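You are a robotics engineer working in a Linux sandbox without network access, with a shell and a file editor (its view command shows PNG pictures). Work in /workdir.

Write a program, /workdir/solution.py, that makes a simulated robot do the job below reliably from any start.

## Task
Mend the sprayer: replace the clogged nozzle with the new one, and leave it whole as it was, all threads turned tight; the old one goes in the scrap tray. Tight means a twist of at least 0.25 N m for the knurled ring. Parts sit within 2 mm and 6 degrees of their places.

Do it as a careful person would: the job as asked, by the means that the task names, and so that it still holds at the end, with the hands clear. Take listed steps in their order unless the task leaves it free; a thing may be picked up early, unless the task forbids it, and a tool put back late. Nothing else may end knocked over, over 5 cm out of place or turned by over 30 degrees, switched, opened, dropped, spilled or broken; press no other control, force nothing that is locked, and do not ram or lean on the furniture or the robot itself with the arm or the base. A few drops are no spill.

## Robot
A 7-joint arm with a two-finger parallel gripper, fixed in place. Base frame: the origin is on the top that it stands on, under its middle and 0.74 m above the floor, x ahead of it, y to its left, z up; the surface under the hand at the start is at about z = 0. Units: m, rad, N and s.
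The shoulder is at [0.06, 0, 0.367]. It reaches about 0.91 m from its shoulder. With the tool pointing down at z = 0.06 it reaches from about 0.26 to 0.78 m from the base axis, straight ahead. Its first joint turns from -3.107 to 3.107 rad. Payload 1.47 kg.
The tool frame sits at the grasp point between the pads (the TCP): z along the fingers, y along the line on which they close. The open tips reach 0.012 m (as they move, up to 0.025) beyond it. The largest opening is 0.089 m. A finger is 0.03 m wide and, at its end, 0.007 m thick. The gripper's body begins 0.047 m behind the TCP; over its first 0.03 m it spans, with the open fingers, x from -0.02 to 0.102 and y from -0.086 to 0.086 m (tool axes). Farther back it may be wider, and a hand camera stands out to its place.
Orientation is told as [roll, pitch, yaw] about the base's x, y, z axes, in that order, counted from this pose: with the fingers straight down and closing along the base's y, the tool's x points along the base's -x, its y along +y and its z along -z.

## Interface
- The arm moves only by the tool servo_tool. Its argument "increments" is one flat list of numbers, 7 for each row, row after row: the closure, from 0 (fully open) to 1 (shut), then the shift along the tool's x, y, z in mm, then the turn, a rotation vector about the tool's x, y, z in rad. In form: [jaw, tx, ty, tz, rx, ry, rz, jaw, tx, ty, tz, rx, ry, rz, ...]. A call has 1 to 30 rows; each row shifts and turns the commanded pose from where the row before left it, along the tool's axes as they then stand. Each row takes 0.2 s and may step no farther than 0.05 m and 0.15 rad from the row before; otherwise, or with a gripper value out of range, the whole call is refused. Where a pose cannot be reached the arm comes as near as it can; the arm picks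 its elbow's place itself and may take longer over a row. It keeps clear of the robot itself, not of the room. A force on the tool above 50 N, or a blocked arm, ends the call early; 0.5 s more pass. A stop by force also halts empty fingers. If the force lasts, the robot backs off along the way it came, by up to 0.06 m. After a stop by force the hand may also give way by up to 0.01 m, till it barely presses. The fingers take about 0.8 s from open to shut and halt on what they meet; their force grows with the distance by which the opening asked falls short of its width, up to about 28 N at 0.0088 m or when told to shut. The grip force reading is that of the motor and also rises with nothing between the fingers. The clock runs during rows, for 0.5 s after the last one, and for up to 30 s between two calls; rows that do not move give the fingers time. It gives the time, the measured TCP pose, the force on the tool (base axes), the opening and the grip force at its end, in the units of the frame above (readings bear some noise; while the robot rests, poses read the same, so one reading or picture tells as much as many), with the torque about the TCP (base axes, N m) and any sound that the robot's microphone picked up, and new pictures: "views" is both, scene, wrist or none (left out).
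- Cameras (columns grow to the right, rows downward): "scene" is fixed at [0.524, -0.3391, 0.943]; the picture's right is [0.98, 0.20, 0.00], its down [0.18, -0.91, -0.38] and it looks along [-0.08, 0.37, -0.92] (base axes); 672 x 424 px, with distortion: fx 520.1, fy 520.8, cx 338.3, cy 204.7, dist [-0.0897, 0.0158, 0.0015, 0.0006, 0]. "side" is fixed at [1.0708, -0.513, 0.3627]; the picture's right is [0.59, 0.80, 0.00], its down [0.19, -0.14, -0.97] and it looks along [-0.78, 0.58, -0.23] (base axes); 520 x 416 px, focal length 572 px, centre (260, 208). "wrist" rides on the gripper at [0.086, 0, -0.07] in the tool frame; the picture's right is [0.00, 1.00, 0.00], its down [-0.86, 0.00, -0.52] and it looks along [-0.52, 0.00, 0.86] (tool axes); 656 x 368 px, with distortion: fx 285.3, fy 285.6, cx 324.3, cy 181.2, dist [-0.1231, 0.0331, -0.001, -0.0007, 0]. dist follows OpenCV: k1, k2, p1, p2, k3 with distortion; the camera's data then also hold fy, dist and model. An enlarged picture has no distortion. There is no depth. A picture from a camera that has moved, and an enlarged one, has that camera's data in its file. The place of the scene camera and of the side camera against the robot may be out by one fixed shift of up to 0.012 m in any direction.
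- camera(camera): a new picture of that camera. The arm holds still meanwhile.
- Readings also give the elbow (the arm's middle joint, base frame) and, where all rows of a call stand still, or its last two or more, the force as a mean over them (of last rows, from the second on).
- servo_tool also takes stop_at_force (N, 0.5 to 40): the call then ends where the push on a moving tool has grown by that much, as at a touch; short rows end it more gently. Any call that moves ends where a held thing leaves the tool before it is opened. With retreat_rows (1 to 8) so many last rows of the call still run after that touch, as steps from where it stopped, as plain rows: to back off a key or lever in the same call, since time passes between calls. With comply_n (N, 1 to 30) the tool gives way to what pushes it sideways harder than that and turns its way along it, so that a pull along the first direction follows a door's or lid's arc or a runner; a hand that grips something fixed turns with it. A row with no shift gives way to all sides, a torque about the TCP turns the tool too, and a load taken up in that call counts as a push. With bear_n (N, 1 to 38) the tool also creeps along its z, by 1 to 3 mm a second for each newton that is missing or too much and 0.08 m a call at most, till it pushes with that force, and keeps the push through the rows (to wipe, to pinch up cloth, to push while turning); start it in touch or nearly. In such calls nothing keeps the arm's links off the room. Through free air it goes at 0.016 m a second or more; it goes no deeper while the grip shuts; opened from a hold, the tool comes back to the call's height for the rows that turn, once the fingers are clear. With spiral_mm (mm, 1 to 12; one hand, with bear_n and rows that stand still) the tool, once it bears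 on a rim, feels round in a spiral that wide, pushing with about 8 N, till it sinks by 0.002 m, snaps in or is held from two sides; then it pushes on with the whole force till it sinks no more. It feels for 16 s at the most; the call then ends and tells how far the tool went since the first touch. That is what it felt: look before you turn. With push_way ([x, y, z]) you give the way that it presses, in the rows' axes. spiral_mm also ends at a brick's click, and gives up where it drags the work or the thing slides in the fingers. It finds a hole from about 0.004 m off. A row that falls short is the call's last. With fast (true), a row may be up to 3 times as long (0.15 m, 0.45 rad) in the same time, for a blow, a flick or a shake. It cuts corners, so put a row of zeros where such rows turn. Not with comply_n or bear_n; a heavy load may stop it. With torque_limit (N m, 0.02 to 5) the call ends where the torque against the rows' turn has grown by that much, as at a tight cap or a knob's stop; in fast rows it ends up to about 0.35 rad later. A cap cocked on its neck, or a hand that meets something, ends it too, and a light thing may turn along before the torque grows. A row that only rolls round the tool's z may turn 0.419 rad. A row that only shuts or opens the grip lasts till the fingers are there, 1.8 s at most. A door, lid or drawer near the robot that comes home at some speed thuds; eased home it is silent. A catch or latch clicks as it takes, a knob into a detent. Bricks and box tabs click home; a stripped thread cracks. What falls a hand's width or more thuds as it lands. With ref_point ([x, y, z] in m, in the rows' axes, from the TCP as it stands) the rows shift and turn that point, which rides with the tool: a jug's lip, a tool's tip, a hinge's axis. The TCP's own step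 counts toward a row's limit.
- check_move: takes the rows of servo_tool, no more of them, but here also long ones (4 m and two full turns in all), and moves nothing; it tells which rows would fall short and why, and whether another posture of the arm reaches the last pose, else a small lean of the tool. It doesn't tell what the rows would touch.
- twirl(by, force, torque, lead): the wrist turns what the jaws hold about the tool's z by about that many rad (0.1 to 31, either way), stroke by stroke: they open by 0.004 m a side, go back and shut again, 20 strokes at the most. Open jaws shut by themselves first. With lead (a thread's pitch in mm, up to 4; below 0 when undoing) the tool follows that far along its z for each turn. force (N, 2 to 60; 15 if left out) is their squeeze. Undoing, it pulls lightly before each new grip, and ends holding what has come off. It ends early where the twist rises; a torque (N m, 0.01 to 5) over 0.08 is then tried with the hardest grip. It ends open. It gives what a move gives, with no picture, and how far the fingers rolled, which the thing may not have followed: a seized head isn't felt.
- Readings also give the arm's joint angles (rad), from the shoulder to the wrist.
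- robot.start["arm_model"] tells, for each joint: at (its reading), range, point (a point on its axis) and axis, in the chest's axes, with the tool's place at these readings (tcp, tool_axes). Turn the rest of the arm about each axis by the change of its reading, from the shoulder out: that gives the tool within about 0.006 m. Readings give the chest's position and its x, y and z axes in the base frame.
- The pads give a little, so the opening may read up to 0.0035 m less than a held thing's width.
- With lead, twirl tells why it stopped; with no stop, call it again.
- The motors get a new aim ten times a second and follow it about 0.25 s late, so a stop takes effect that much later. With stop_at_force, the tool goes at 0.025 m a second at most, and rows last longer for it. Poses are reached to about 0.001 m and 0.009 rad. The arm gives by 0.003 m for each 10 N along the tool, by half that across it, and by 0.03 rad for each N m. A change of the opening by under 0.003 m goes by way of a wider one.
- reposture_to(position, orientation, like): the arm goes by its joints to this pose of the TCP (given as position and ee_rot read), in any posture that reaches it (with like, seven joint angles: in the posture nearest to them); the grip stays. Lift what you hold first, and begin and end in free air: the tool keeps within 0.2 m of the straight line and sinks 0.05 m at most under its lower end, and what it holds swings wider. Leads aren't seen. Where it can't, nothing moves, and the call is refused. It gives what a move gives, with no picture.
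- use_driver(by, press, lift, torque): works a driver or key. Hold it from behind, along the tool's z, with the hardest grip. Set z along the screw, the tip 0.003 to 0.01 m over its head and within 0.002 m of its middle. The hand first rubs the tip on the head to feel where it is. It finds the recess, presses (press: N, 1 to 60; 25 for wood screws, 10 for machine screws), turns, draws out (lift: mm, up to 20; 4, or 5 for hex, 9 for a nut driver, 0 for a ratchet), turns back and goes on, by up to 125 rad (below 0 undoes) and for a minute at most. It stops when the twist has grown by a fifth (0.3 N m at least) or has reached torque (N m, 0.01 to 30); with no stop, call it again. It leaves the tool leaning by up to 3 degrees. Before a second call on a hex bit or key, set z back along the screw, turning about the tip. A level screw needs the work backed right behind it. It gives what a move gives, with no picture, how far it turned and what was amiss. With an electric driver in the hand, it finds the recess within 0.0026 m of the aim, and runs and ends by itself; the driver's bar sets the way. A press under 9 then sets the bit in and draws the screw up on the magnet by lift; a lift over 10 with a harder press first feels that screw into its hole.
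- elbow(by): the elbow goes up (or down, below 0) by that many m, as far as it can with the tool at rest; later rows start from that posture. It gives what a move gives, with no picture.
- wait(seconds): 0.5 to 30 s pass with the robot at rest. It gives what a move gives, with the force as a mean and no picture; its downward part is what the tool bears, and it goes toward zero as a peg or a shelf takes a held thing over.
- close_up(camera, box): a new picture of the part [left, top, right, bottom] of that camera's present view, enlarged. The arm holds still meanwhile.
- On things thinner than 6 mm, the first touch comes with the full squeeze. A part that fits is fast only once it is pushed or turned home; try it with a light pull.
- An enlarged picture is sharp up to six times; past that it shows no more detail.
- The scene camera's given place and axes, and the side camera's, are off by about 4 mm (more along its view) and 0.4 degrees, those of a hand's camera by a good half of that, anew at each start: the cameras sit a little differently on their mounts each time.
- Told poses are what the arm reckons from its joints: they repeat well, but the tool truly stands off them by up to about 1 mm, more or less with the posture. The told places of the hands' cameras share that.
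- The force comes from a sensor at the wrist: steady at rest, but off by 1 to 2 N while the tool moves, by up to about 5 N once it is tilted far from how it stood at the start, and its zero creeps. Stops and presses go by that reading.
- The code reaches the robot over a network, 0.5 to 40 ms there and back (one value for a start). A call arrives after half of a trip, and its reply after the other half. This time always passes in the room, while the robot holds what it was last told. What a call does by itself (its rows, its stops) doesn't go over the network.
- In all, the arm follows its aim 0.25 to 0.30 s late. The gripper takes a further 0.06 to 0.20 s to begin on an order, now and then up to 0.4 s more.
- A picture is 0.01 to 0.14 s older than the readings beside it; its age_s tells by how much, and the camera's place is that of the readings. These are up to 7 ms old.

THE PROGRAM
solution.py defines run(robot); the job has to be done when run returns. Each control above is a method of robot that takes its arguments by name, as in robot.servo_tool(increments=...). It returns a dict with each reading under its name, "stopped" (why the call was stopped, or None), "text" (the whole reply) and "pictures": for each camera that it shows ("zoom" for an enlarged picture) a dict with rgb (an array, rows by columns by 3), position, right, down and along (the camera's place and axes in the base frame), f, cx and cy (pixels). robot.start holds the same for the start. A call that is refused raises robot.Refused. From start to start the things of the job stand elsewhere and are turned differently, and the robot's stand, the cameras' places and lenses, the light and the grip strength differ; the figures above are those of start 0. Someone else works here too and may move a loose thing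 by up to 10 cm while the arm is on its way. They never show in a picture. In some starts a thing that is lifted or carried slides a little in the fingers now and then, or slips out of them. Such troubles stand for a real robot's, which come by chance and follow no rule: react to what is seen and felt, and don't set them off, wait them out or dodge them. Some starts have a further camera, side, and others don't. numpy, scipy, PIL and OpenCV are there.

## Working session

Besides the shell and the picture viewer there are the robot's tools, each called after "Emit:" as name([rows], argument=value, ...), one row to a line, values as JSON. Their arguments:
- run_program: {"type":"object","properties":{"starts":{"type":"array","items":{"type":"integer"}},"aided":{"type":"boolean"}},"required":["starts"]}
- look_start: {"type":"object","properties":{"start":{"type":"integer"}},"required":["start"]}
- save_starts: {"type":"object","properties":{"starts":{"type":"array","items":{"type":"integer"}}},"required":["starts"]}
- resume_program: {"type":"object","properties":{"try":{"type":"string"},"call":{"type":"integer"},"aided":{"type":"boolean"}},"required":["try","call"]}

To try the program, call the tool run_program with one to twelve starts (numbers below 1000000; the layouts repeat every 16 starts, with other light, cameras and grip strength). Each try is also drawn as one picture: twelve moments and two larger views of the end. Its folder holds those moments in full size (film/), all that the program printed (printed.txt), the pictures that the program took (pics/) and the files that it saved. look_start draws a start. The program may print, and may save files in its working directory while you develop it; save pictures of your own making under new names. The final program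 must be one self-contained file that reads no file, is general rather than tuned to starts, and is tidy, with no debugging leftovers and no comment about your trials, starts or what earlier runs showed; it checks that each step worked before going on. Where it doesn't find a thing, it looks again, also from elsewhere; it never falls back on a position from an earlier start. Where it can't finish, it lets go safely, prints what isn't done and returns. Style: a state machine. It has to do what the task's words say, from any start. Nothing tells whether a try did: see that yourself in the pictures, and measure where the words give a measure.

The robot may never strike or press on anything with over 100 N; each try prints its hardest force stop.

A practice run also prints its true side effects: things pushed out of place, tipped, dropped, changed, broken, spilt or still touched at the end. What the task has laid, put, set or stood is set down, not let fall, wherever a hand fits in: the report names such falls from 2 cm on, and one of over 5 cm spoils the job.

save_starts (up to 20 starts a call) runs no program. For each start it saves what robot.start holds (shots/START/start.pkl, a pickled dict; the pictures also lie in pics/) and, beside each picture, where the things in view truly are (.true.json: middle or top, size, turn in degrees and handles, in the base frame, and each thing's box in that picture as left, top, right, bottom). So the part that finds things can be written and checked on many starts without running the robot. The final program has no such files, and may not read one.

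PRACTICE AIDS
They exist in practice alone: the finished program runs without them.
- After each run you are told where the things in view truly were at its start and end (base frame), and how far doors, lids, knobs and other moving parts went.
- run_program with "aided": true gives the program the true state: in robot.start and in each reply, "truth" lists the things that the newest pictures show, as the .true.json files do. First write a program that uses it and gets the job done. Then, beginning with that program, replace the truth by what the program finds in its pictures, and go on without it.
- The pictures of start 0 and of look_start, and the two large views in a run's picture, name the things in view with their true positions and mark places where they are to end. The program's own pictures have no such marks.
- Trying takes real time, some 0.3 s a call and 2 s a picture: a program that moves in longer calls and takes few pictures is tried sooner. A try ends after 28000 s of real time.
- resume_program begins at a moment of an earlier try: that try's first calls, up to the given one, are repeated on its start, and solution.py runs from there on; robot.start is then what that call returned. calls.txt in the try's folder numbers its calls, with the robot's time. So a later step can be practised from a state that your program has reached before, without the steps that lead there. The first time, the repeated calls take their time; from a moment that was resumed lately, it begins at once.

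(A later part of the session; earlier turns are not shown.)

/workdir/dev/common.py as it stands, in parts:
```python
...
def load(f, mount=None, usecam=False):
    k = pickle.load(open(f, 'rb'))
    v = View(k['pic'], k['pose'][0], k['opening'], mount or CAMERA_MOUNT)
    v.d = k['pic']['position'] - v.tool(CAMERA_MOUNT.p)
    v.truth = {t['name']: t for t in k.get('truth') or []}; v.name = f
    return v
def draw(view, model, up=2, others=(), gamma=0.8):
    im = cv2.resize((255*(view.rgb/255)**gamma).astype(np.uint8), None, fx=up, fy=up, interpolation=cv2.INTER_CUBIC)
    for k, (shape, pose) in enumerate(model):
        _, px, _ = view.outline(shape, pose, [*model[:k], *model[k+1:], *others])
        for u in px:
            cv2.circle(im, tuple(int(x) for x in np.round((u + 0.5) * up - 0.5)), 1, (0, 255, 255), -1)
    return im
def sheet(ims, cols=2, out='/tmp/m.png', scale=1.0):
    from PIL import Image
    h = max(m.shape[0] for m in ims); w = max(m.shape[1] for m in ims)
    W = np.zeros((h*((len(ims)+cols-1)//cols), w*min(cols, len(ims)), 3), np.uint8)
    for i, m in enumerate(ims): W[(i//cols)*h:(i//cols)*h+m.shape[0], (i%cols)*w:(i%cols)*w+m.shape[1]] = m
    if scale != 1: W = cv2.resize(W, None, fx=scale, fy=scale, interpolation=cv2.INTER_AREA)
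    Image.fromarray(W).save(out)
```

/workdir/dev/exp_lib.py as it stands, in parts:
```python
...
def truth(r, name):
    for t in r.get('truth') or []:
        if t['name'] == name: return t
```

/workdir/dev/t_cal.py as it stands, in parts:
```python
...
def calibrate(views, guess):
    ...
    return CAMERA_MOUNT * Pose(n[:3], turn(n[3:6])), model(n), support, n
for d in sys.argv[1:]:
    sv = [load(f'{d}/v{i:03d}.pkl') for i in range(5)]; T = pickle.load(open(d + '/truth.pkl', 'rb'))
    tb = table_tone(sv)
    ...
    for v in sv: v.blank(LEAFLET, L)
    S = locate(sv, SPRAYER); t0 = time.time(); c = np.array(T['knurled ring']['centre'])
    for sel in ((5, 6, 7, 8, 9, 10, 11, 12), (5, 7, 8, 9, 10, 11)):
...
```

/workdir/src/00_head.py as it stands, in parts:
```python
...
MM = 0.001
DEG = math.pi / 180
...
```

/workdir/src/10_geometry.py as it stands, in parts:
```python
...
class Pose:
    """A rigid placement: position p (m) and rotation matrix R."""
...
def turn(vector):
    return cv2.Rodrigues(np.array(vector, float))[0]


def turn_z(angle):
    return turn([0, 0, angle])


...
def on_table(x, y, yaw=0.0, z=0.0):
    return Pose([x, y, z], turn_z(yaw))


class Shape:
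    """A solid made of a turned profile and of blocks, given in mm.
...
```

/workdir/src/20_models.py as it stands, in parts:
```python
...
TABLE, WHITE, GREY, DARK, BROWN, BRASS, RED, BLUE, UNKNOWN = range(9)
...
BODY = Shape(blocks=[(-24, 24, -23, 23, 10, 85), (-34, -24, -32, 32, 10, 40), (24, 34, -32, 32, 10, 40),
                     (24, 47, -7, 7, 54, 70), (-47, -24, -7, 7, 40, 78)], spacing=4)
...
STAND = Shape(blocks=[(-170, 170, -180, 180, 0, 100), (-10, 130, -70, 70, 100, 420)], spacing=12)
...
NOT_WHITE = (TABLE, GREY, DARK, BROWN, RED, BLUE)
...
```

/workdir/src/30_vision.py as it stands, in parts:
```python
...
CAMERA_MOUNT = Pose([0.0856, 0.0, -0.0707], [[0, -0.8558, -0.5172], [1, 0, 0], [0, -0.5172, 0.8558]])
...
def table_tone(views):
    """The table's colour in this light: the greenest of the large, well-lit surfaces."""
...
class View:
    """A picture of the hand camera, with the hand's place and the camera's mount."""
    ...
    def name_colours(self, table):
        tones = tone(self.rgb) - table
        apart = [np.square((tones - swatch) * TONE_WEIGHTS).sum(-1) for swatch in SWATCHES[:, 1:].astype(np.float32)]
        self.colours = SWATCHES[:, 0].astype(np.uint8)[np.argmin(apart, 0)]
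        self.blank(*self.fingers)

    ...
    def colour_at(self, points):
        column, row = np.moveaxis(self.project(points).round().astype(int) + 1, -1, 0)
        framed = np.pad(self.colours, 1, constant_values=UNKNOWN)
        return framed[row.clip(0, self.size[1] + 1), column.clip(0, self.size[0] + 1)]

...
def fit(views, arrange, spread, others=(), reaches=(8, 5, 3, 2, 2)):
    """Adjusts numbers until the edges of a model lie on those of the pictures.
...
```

View /tmp/m.png

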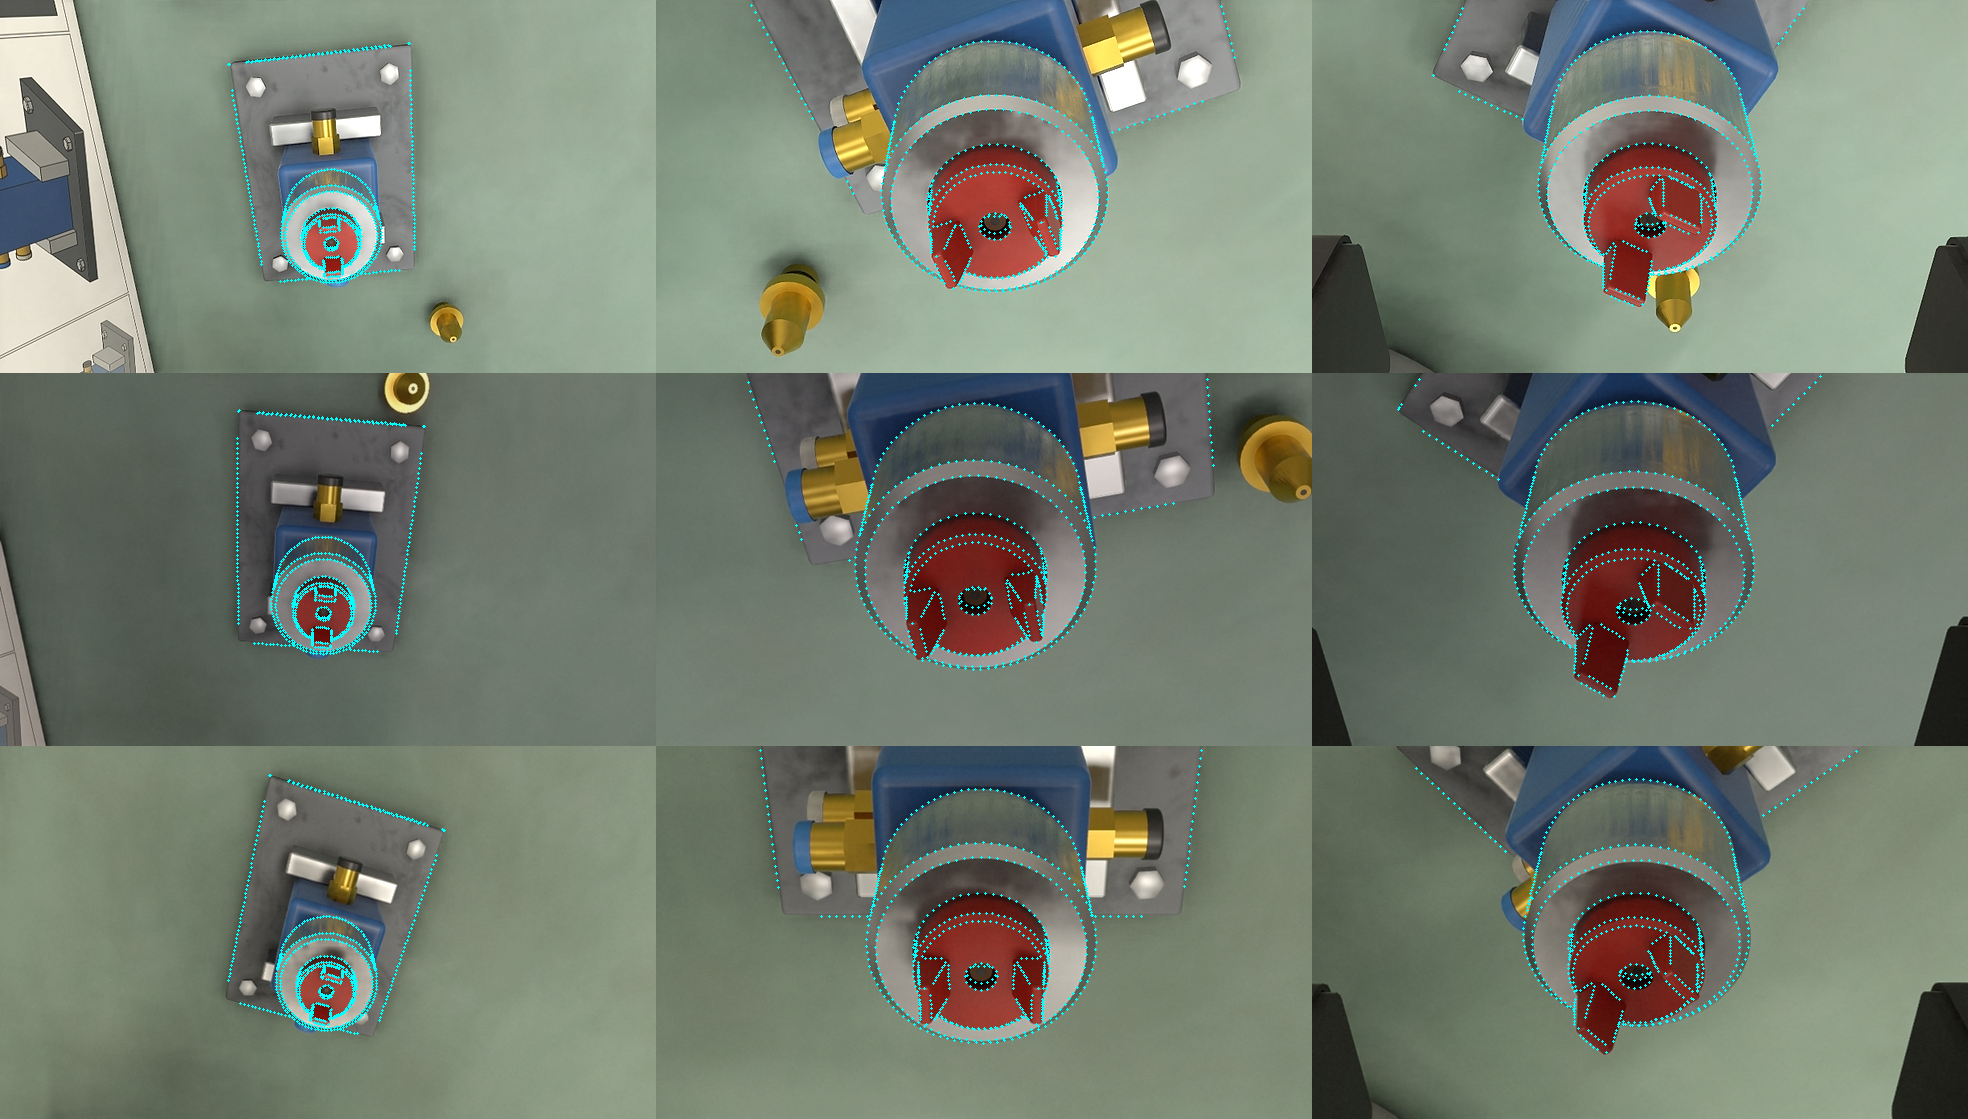

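```bash
cd /workdir && cat > /tmp/t.py <<'E'
import sys
src=open('/workdir/dev/t_cal.py').read()
exec(src[:src.index('for d in sys.argv')])
def sh(blocks, sp): return Shape(blocks=blocks, spacing=sp)
ims=[]
for d in sorted(glob.glob('runs/011_start*')):
    sv = [load(f'{d}/v{i:03d}.pkl') for i in range(5)]; T = pickle.load(open(d + '/truth.pkl', 'rb'))
    c = np.array(T['knurled ring']['centre']); S = on_table(c[0], c[1], T['knurled ring']['yaw']*DEG)
    vs = [load(f'{d}/v{i:03d}.pkl') for i in range(5,13)]
    mount, model, sup, n = calibrate(vs, S); P = model[2][1]
    # plate: each top edge as thin block moved separately
    E = sh([(-65,65,-50,50,0,10)],3)
    def arr(n): 
        return [(E, Pose(P.p+[0,0,n[2]], P.R@turn_z(n[3])@np.diag([1+n[0]/.065,1+n[1]/.05,1])))]
    m, s = fit(vs, arr, [.002,.002,.003,.02], [(BODY,P), model[0]], (5,4,3,2,2))
    for v in sv: v.camera = v.tool*mount
    t=T['leaflet']; L=on_table(*t['centre'][:2], t['yaw']*DEG)
    F=sh([(-210,210,-1,0,0,297)],8)
    def arr2(n):
        return [(F, L*Pose([n[0],-0.0955+n[1],n[2]], turn_z(n[5])@turn([-26.8*DEG+n[3],0,0])@np.diag([1+n[4]/.21,1,1])))]
    k, s2 = fit(sv, arr2, [.003,.003,.003,.02,.002,.01], [], (8,6,4,3,2,2))
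    print(d[-7:], 'plate', m*1000, round(s,2), 'leaflet', k*1000, round(s2,2))
    if len(ims)<4: ims.append(draw(sv[1 if len(ims)<2 else 3], arr2(k)+[(STAND,Pose())], 1.4))
sheet(ims,2)
E
python3 /tmp/t.py
```

```text
start17 plate [-0.45 -0.43 -0.94 -0.02] 0.49 leaflet [ 0.33 -0.94 -0.29 18.7   0.14  0.63] 0.0
start18 plate [ -0.29  -0.52  -0.31 -12.2 ] 0.38 leaflet [ 0.88  1.18  4.22  0.88  0.63 -3.5 ] 0.4
start21 plate [ -1.02  -0.8    1.03 -11.83] 0.41 leaflet [  0.61   0.09  -0.71 -16.9    0.3    0.12] 0.0
start24 plate [-0.28 -0.69  0.02  2.99] 0.47 leaflet [ 0.43 -0.13 -1.25 -7.11 -0.13  6.85] 0.18
start25 plate [-0.45 -0.79  0.31 -2.03] 0.49 leaflet [-0.4  -0.17  1.58 -0.64 -0.12 11.11] 0.0
start27 plate [-0.33 -0.27  0.07  1.7 ] 0.33 leaflet [ 0.25  0.21 -0.19 10.2  -0.   -0.61] 0.35
start29 plate [-0.43 -0.6  -0.92 -3.18] 0.42 leaflet [ 0.42  1.92  1.63 11.55  0.18  6.05] 0.0
start31 plate [-0.34 -0.38 -1.13 -3.43] 0.58 leaflet [ 0.16  0.31  1.59 10.57 -0.02  0.02] 0.0
```

View /tmp/m.png

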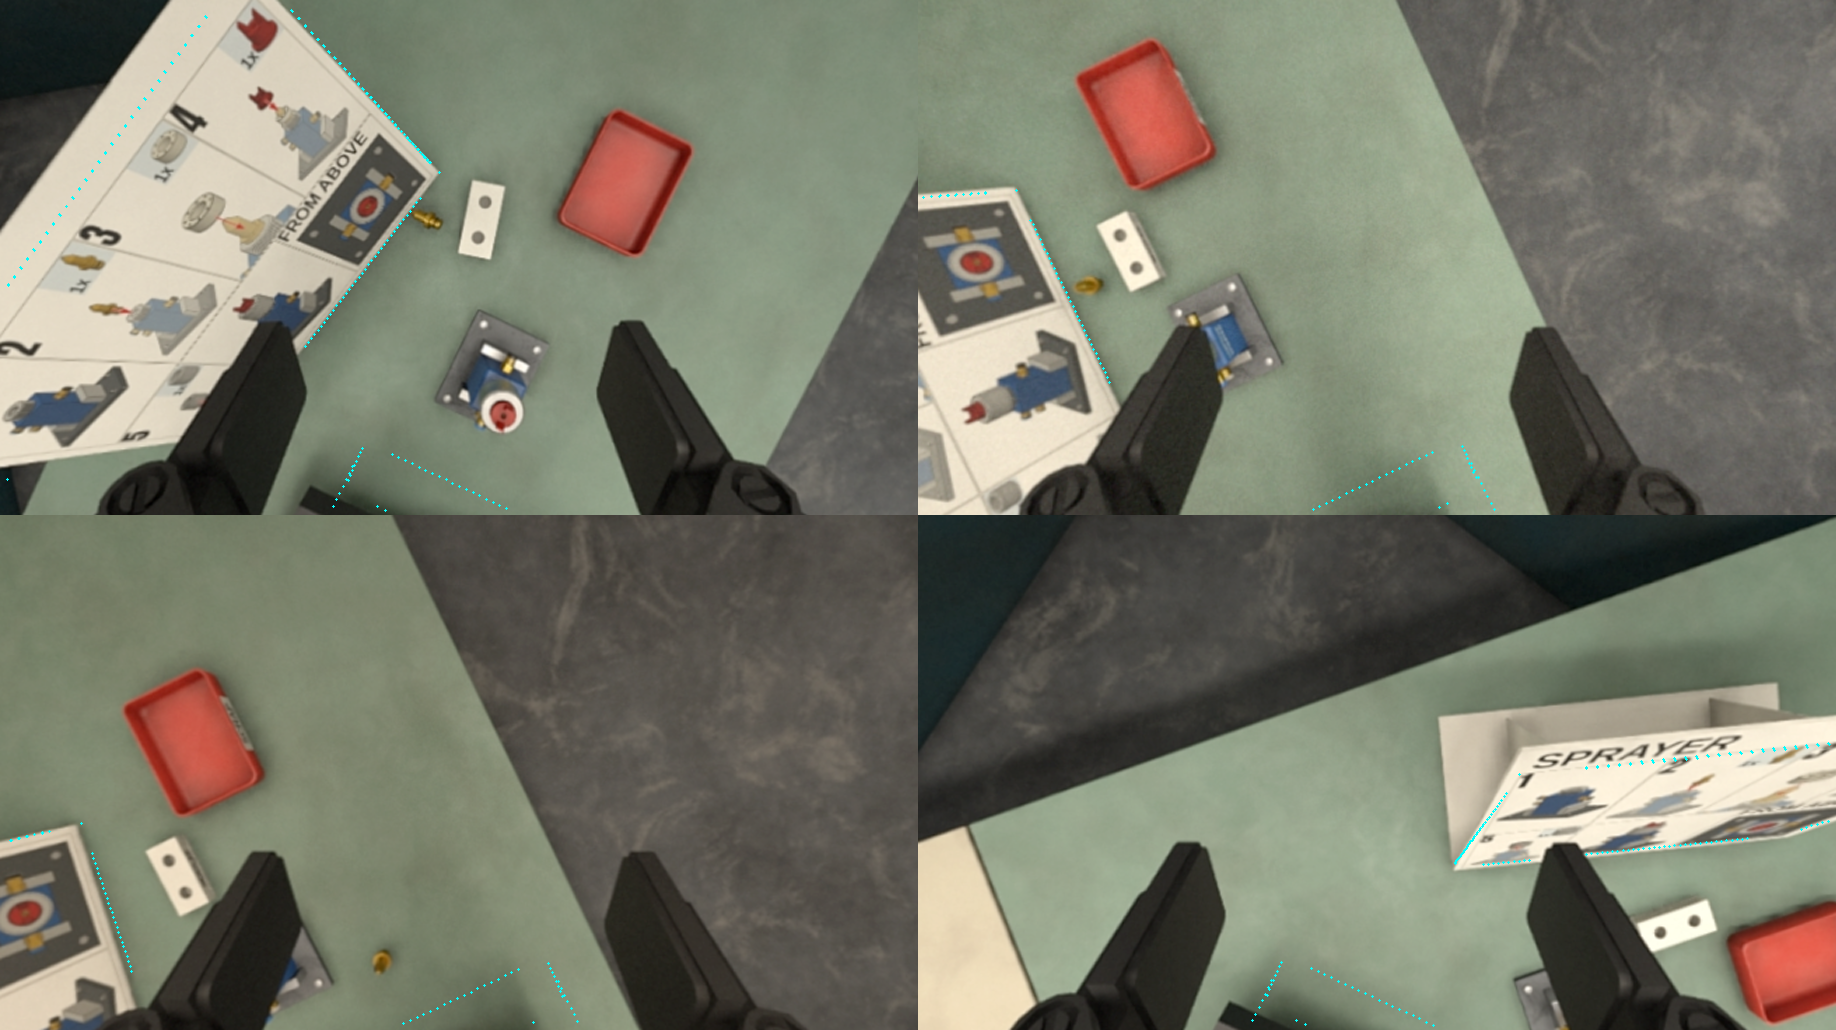

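```bash
cd /workdir && cat > /tmp/t.py <<'E'
exec(open('/workdir/dev/common.py').read())
import json
from scipy.optimize import least_squares
def sview(s, cam='scene'):
    st=pickle.load(open(f'shots/{s}/start.pkl','rb')); p=st['pictures'][cam]
    v=View(p,[0,0,5],0.08,CAMERA_MOUNT); v.camera=Pose(p['position'],np.c_[p['right'],p['down'],p['along']]); return v
LE={1:(.337,.383,-12),2:(.499,.2815,-2),4:(.427,.356,7),5:(.394,.406,-10),8:(.558,-.093,-59),9:(.392,.312,1),13:(.427,.253,-6),15:(.371,.333,-13),12:(.42,.361,2)}
V={s:sview(s) for s in range(16)}
E=Shape(blocks=[(-210,210,-1,0,0,300)],spacing=8)
def M(n): return Pose([n[0],-0.0965+n[1],0], turn([-27*DEG+n[2],0,0])@np.diag([1+n[3]/.21,1,1+n[4]/.3]))
# brute force on lean and length with the white mask
best=[]
for s,(x,y,a) in LE.items():
    v=V[s]; v.name_colours(table_tone([v])); L=on_table(x,y,a*DEG); W=(v.colours==WHITE)
    sc={}
    for lean in range(14,40,1):
        for ln in range(270,345,5):
            P=L*M([0,0,(27-lean)*DEG,0,(ln-300)*MM])
            xs=np.linspace(-.2,.2,20); zs=np.linspace(.02,.29,20); k=300/ln
            i=np.r_[np.c_[xs,0*xs,0*xs+.3-.004*k], np.c_[0*zs+.206,0*zs,zs], np.c_[0*zs-.206,0*zs,zs]]
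            o=np.r_[np.c_[xs,0*xs,0*xs+.3+.004*k], np.c_[0*zs+.214,0*zs,zs], np.c_[0*zs-.214,0*zs,zs]]
            sc[lean,ln]=np.mean((v.colour_at(P(i))==WHITE)&(v.colour_at(P(o))!=WHITE))
    best.append(sc); print(s, max(sc,key=sc.get), round(max(sc.values()),2), end='; ')
tot={k:sum(b[k] for b in best) for k in best[0]}; top=sorted(tot,key=tot.get)[-4:]; print('\n',[(k,round(tot[k],2)) for k in top])
lean,ln=top[-1]
ims=[draw(V[s],[(E,on_table(LE[s][0],LE[s][1],LE[s][2]*DEG)*M([0,0,(27-lean)*DEG,0,(ln-300)*MM])),(Shape(blocks=[(-140,140,-200,200,0,100)],spacing=10),Pose())],1) for s in (1,2,5,9)]
sheet(ims,2)
E
python3 /tmp/t.py; cat shots/1/pics/000_scene.true.json | tr -d ' \n' | grep -o '{"name":"leaflet[^}]*}'
```

```text
1 (20, 340) 0.58; 2 (26, 320) 0.85; 4 (39, 295) 0.35; 5 (33, 305) 0.6; 8 (30, 310) 0.43; 9 (24, 330) 0.57; 13 (29, 320) 0.67; 15 (24, 330) 0.52; 12 (32, 310) 0.33; 
 [((25, 325), np.float64(3.17)), ((34, 305), np.float64(3.2)), ((26, 320), np.float64(3.27)), ((28, 315), np.float64(3.32))]
{"name":"leaflet","centre":[0.337,0.383,0.133],"size":[0.42,0.193,0.265],"yaw":-12.0,"tilt":0,"foot_top_z":[0.0,0.265],"box":[221,18,402,154]}
```

View /tmp/m.png

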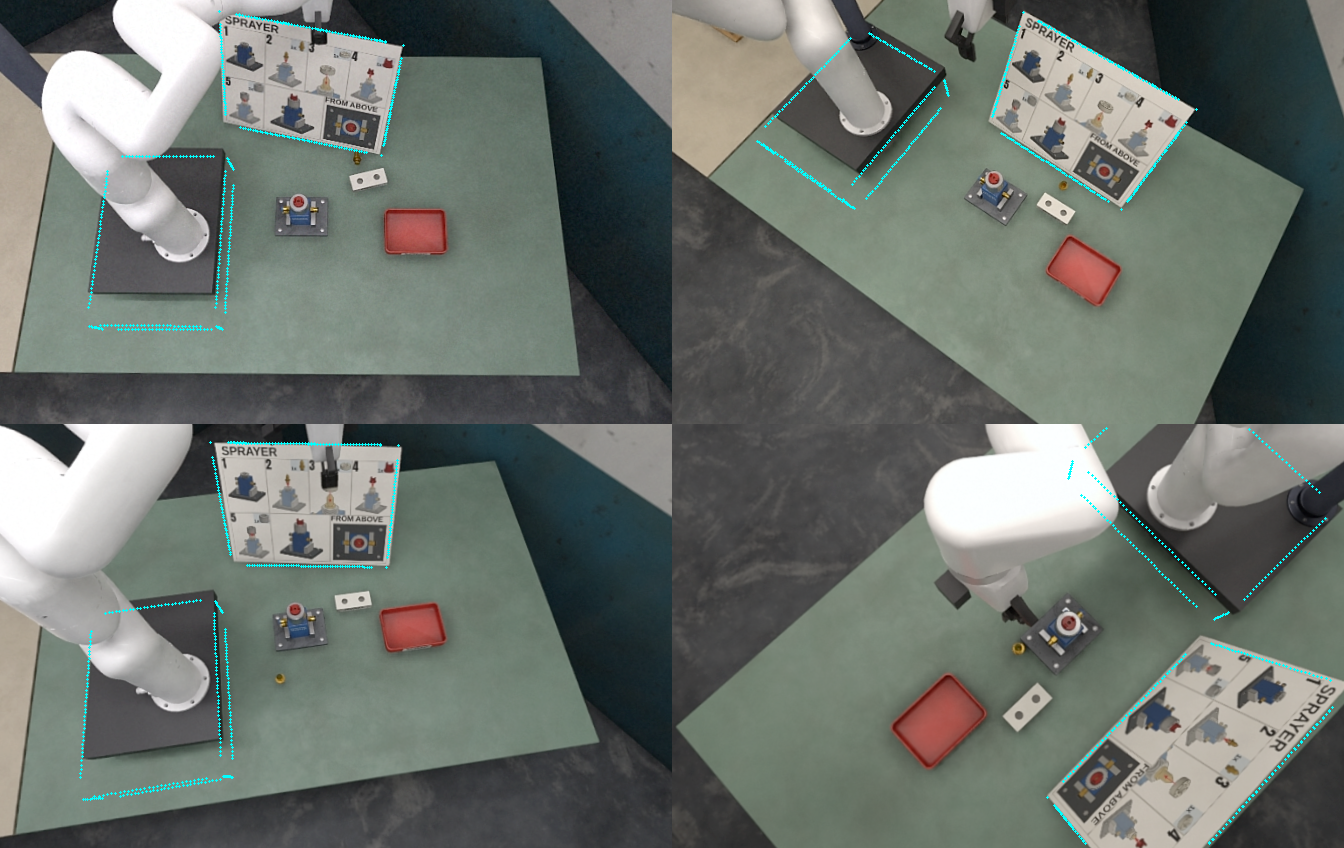

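```bash
cd /workdir && cat > /tmp/t.py <<'E'
src=open('/workdir/dev/t_cal.py').read()
exec(src[:src.index('for d in sys.argv')])
V=[]
for d in sorted(glob.glob('runs/011_start*')):
    sv = [load(f'{d}/v{i:03d}.pkl') for i in range(5)]; T = pickle.load(open(d + '/truth.pkl', 'rb'))
    c = np.array(T['knurled ring']['centre']); S = on_table(c[0], c[1], T['knurled ring']['yaw']*DEG)
    mount = calibrate([load(f'{d}/v{i:03d}.pkl') for i in range(5,13)], S)[0]
    tb=table_tone(sv); t=T['leaflet']; L=on_table(*t['centre'][:2], t['yaw']*DEG)
    for v in sv: v.camera = v.tool*mount; v.name_colours(tb); V.append((v,L))
def score(i,o):
    n=0
    for v,L in V: n+=np.sum((v.colour_at(L(i))==WHITE)&np.isin(v.colour_at(L(o)),NOT_WHITE))
    return n
xs=np.linspace(-.2,.2,30); e=np.array([0,.47,.88])*.004
sc={(y,z):score(np.c_[xs,0*xs+y*MM,0*xs+z*MM]-e,np.c_[xs,0*xs+y*MM,0*xs+z*MM]+e) for y in range(20,100,3) for z in range(240,310,3)}
print([(k,int(sc[k])) for k in sorted(sc,key=sc.get)[-6:]])
sc={y:score(np.c_[xs,0*xs+y*MM,0*xs]+e*.6,np.c_[xs,0*xs+y*MM-.002,0*xs]) for y in range(-110,-80,1)}
print([(k,int(sc[k])) for k in sorted(sc,key=sc.get)[-6:]])
ts=np.linspace(0.05,0.85,30)
sc={(w,y):sum(score(np.c_[0*ts+s*(w*MM-.002),-.0965+ts*(y*MM+.0965),ts*.265],np.c_[0*ts+s*(w*MM+.002),-.0965+ts*(y*MM+.0965),ts*.265]) for s in (1,-1)) for w in range(204,220,2) for y in range(20,100,4)}
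print([(k,int(sc[k])) for k in sorted(sc,key=sc.get)[-6:]])
E
python3 /tmp/t.py
```

```text
[((56, 270), 226), ((59, 258), 229), ((59, 264), 232), ((59, 261), 236), ((56, 267), 245), ((56, 264), 250)]
[(-94, 222), (-99, 252), (-95, 260), (-96, 281), (-98, 286), (-97, 304)]
[((212, 56), 508), ((210, 48), 526), ((210, 44), 534), ((212, 44), 538), ((212, 48), 627), ((212, 52), 652)]
```

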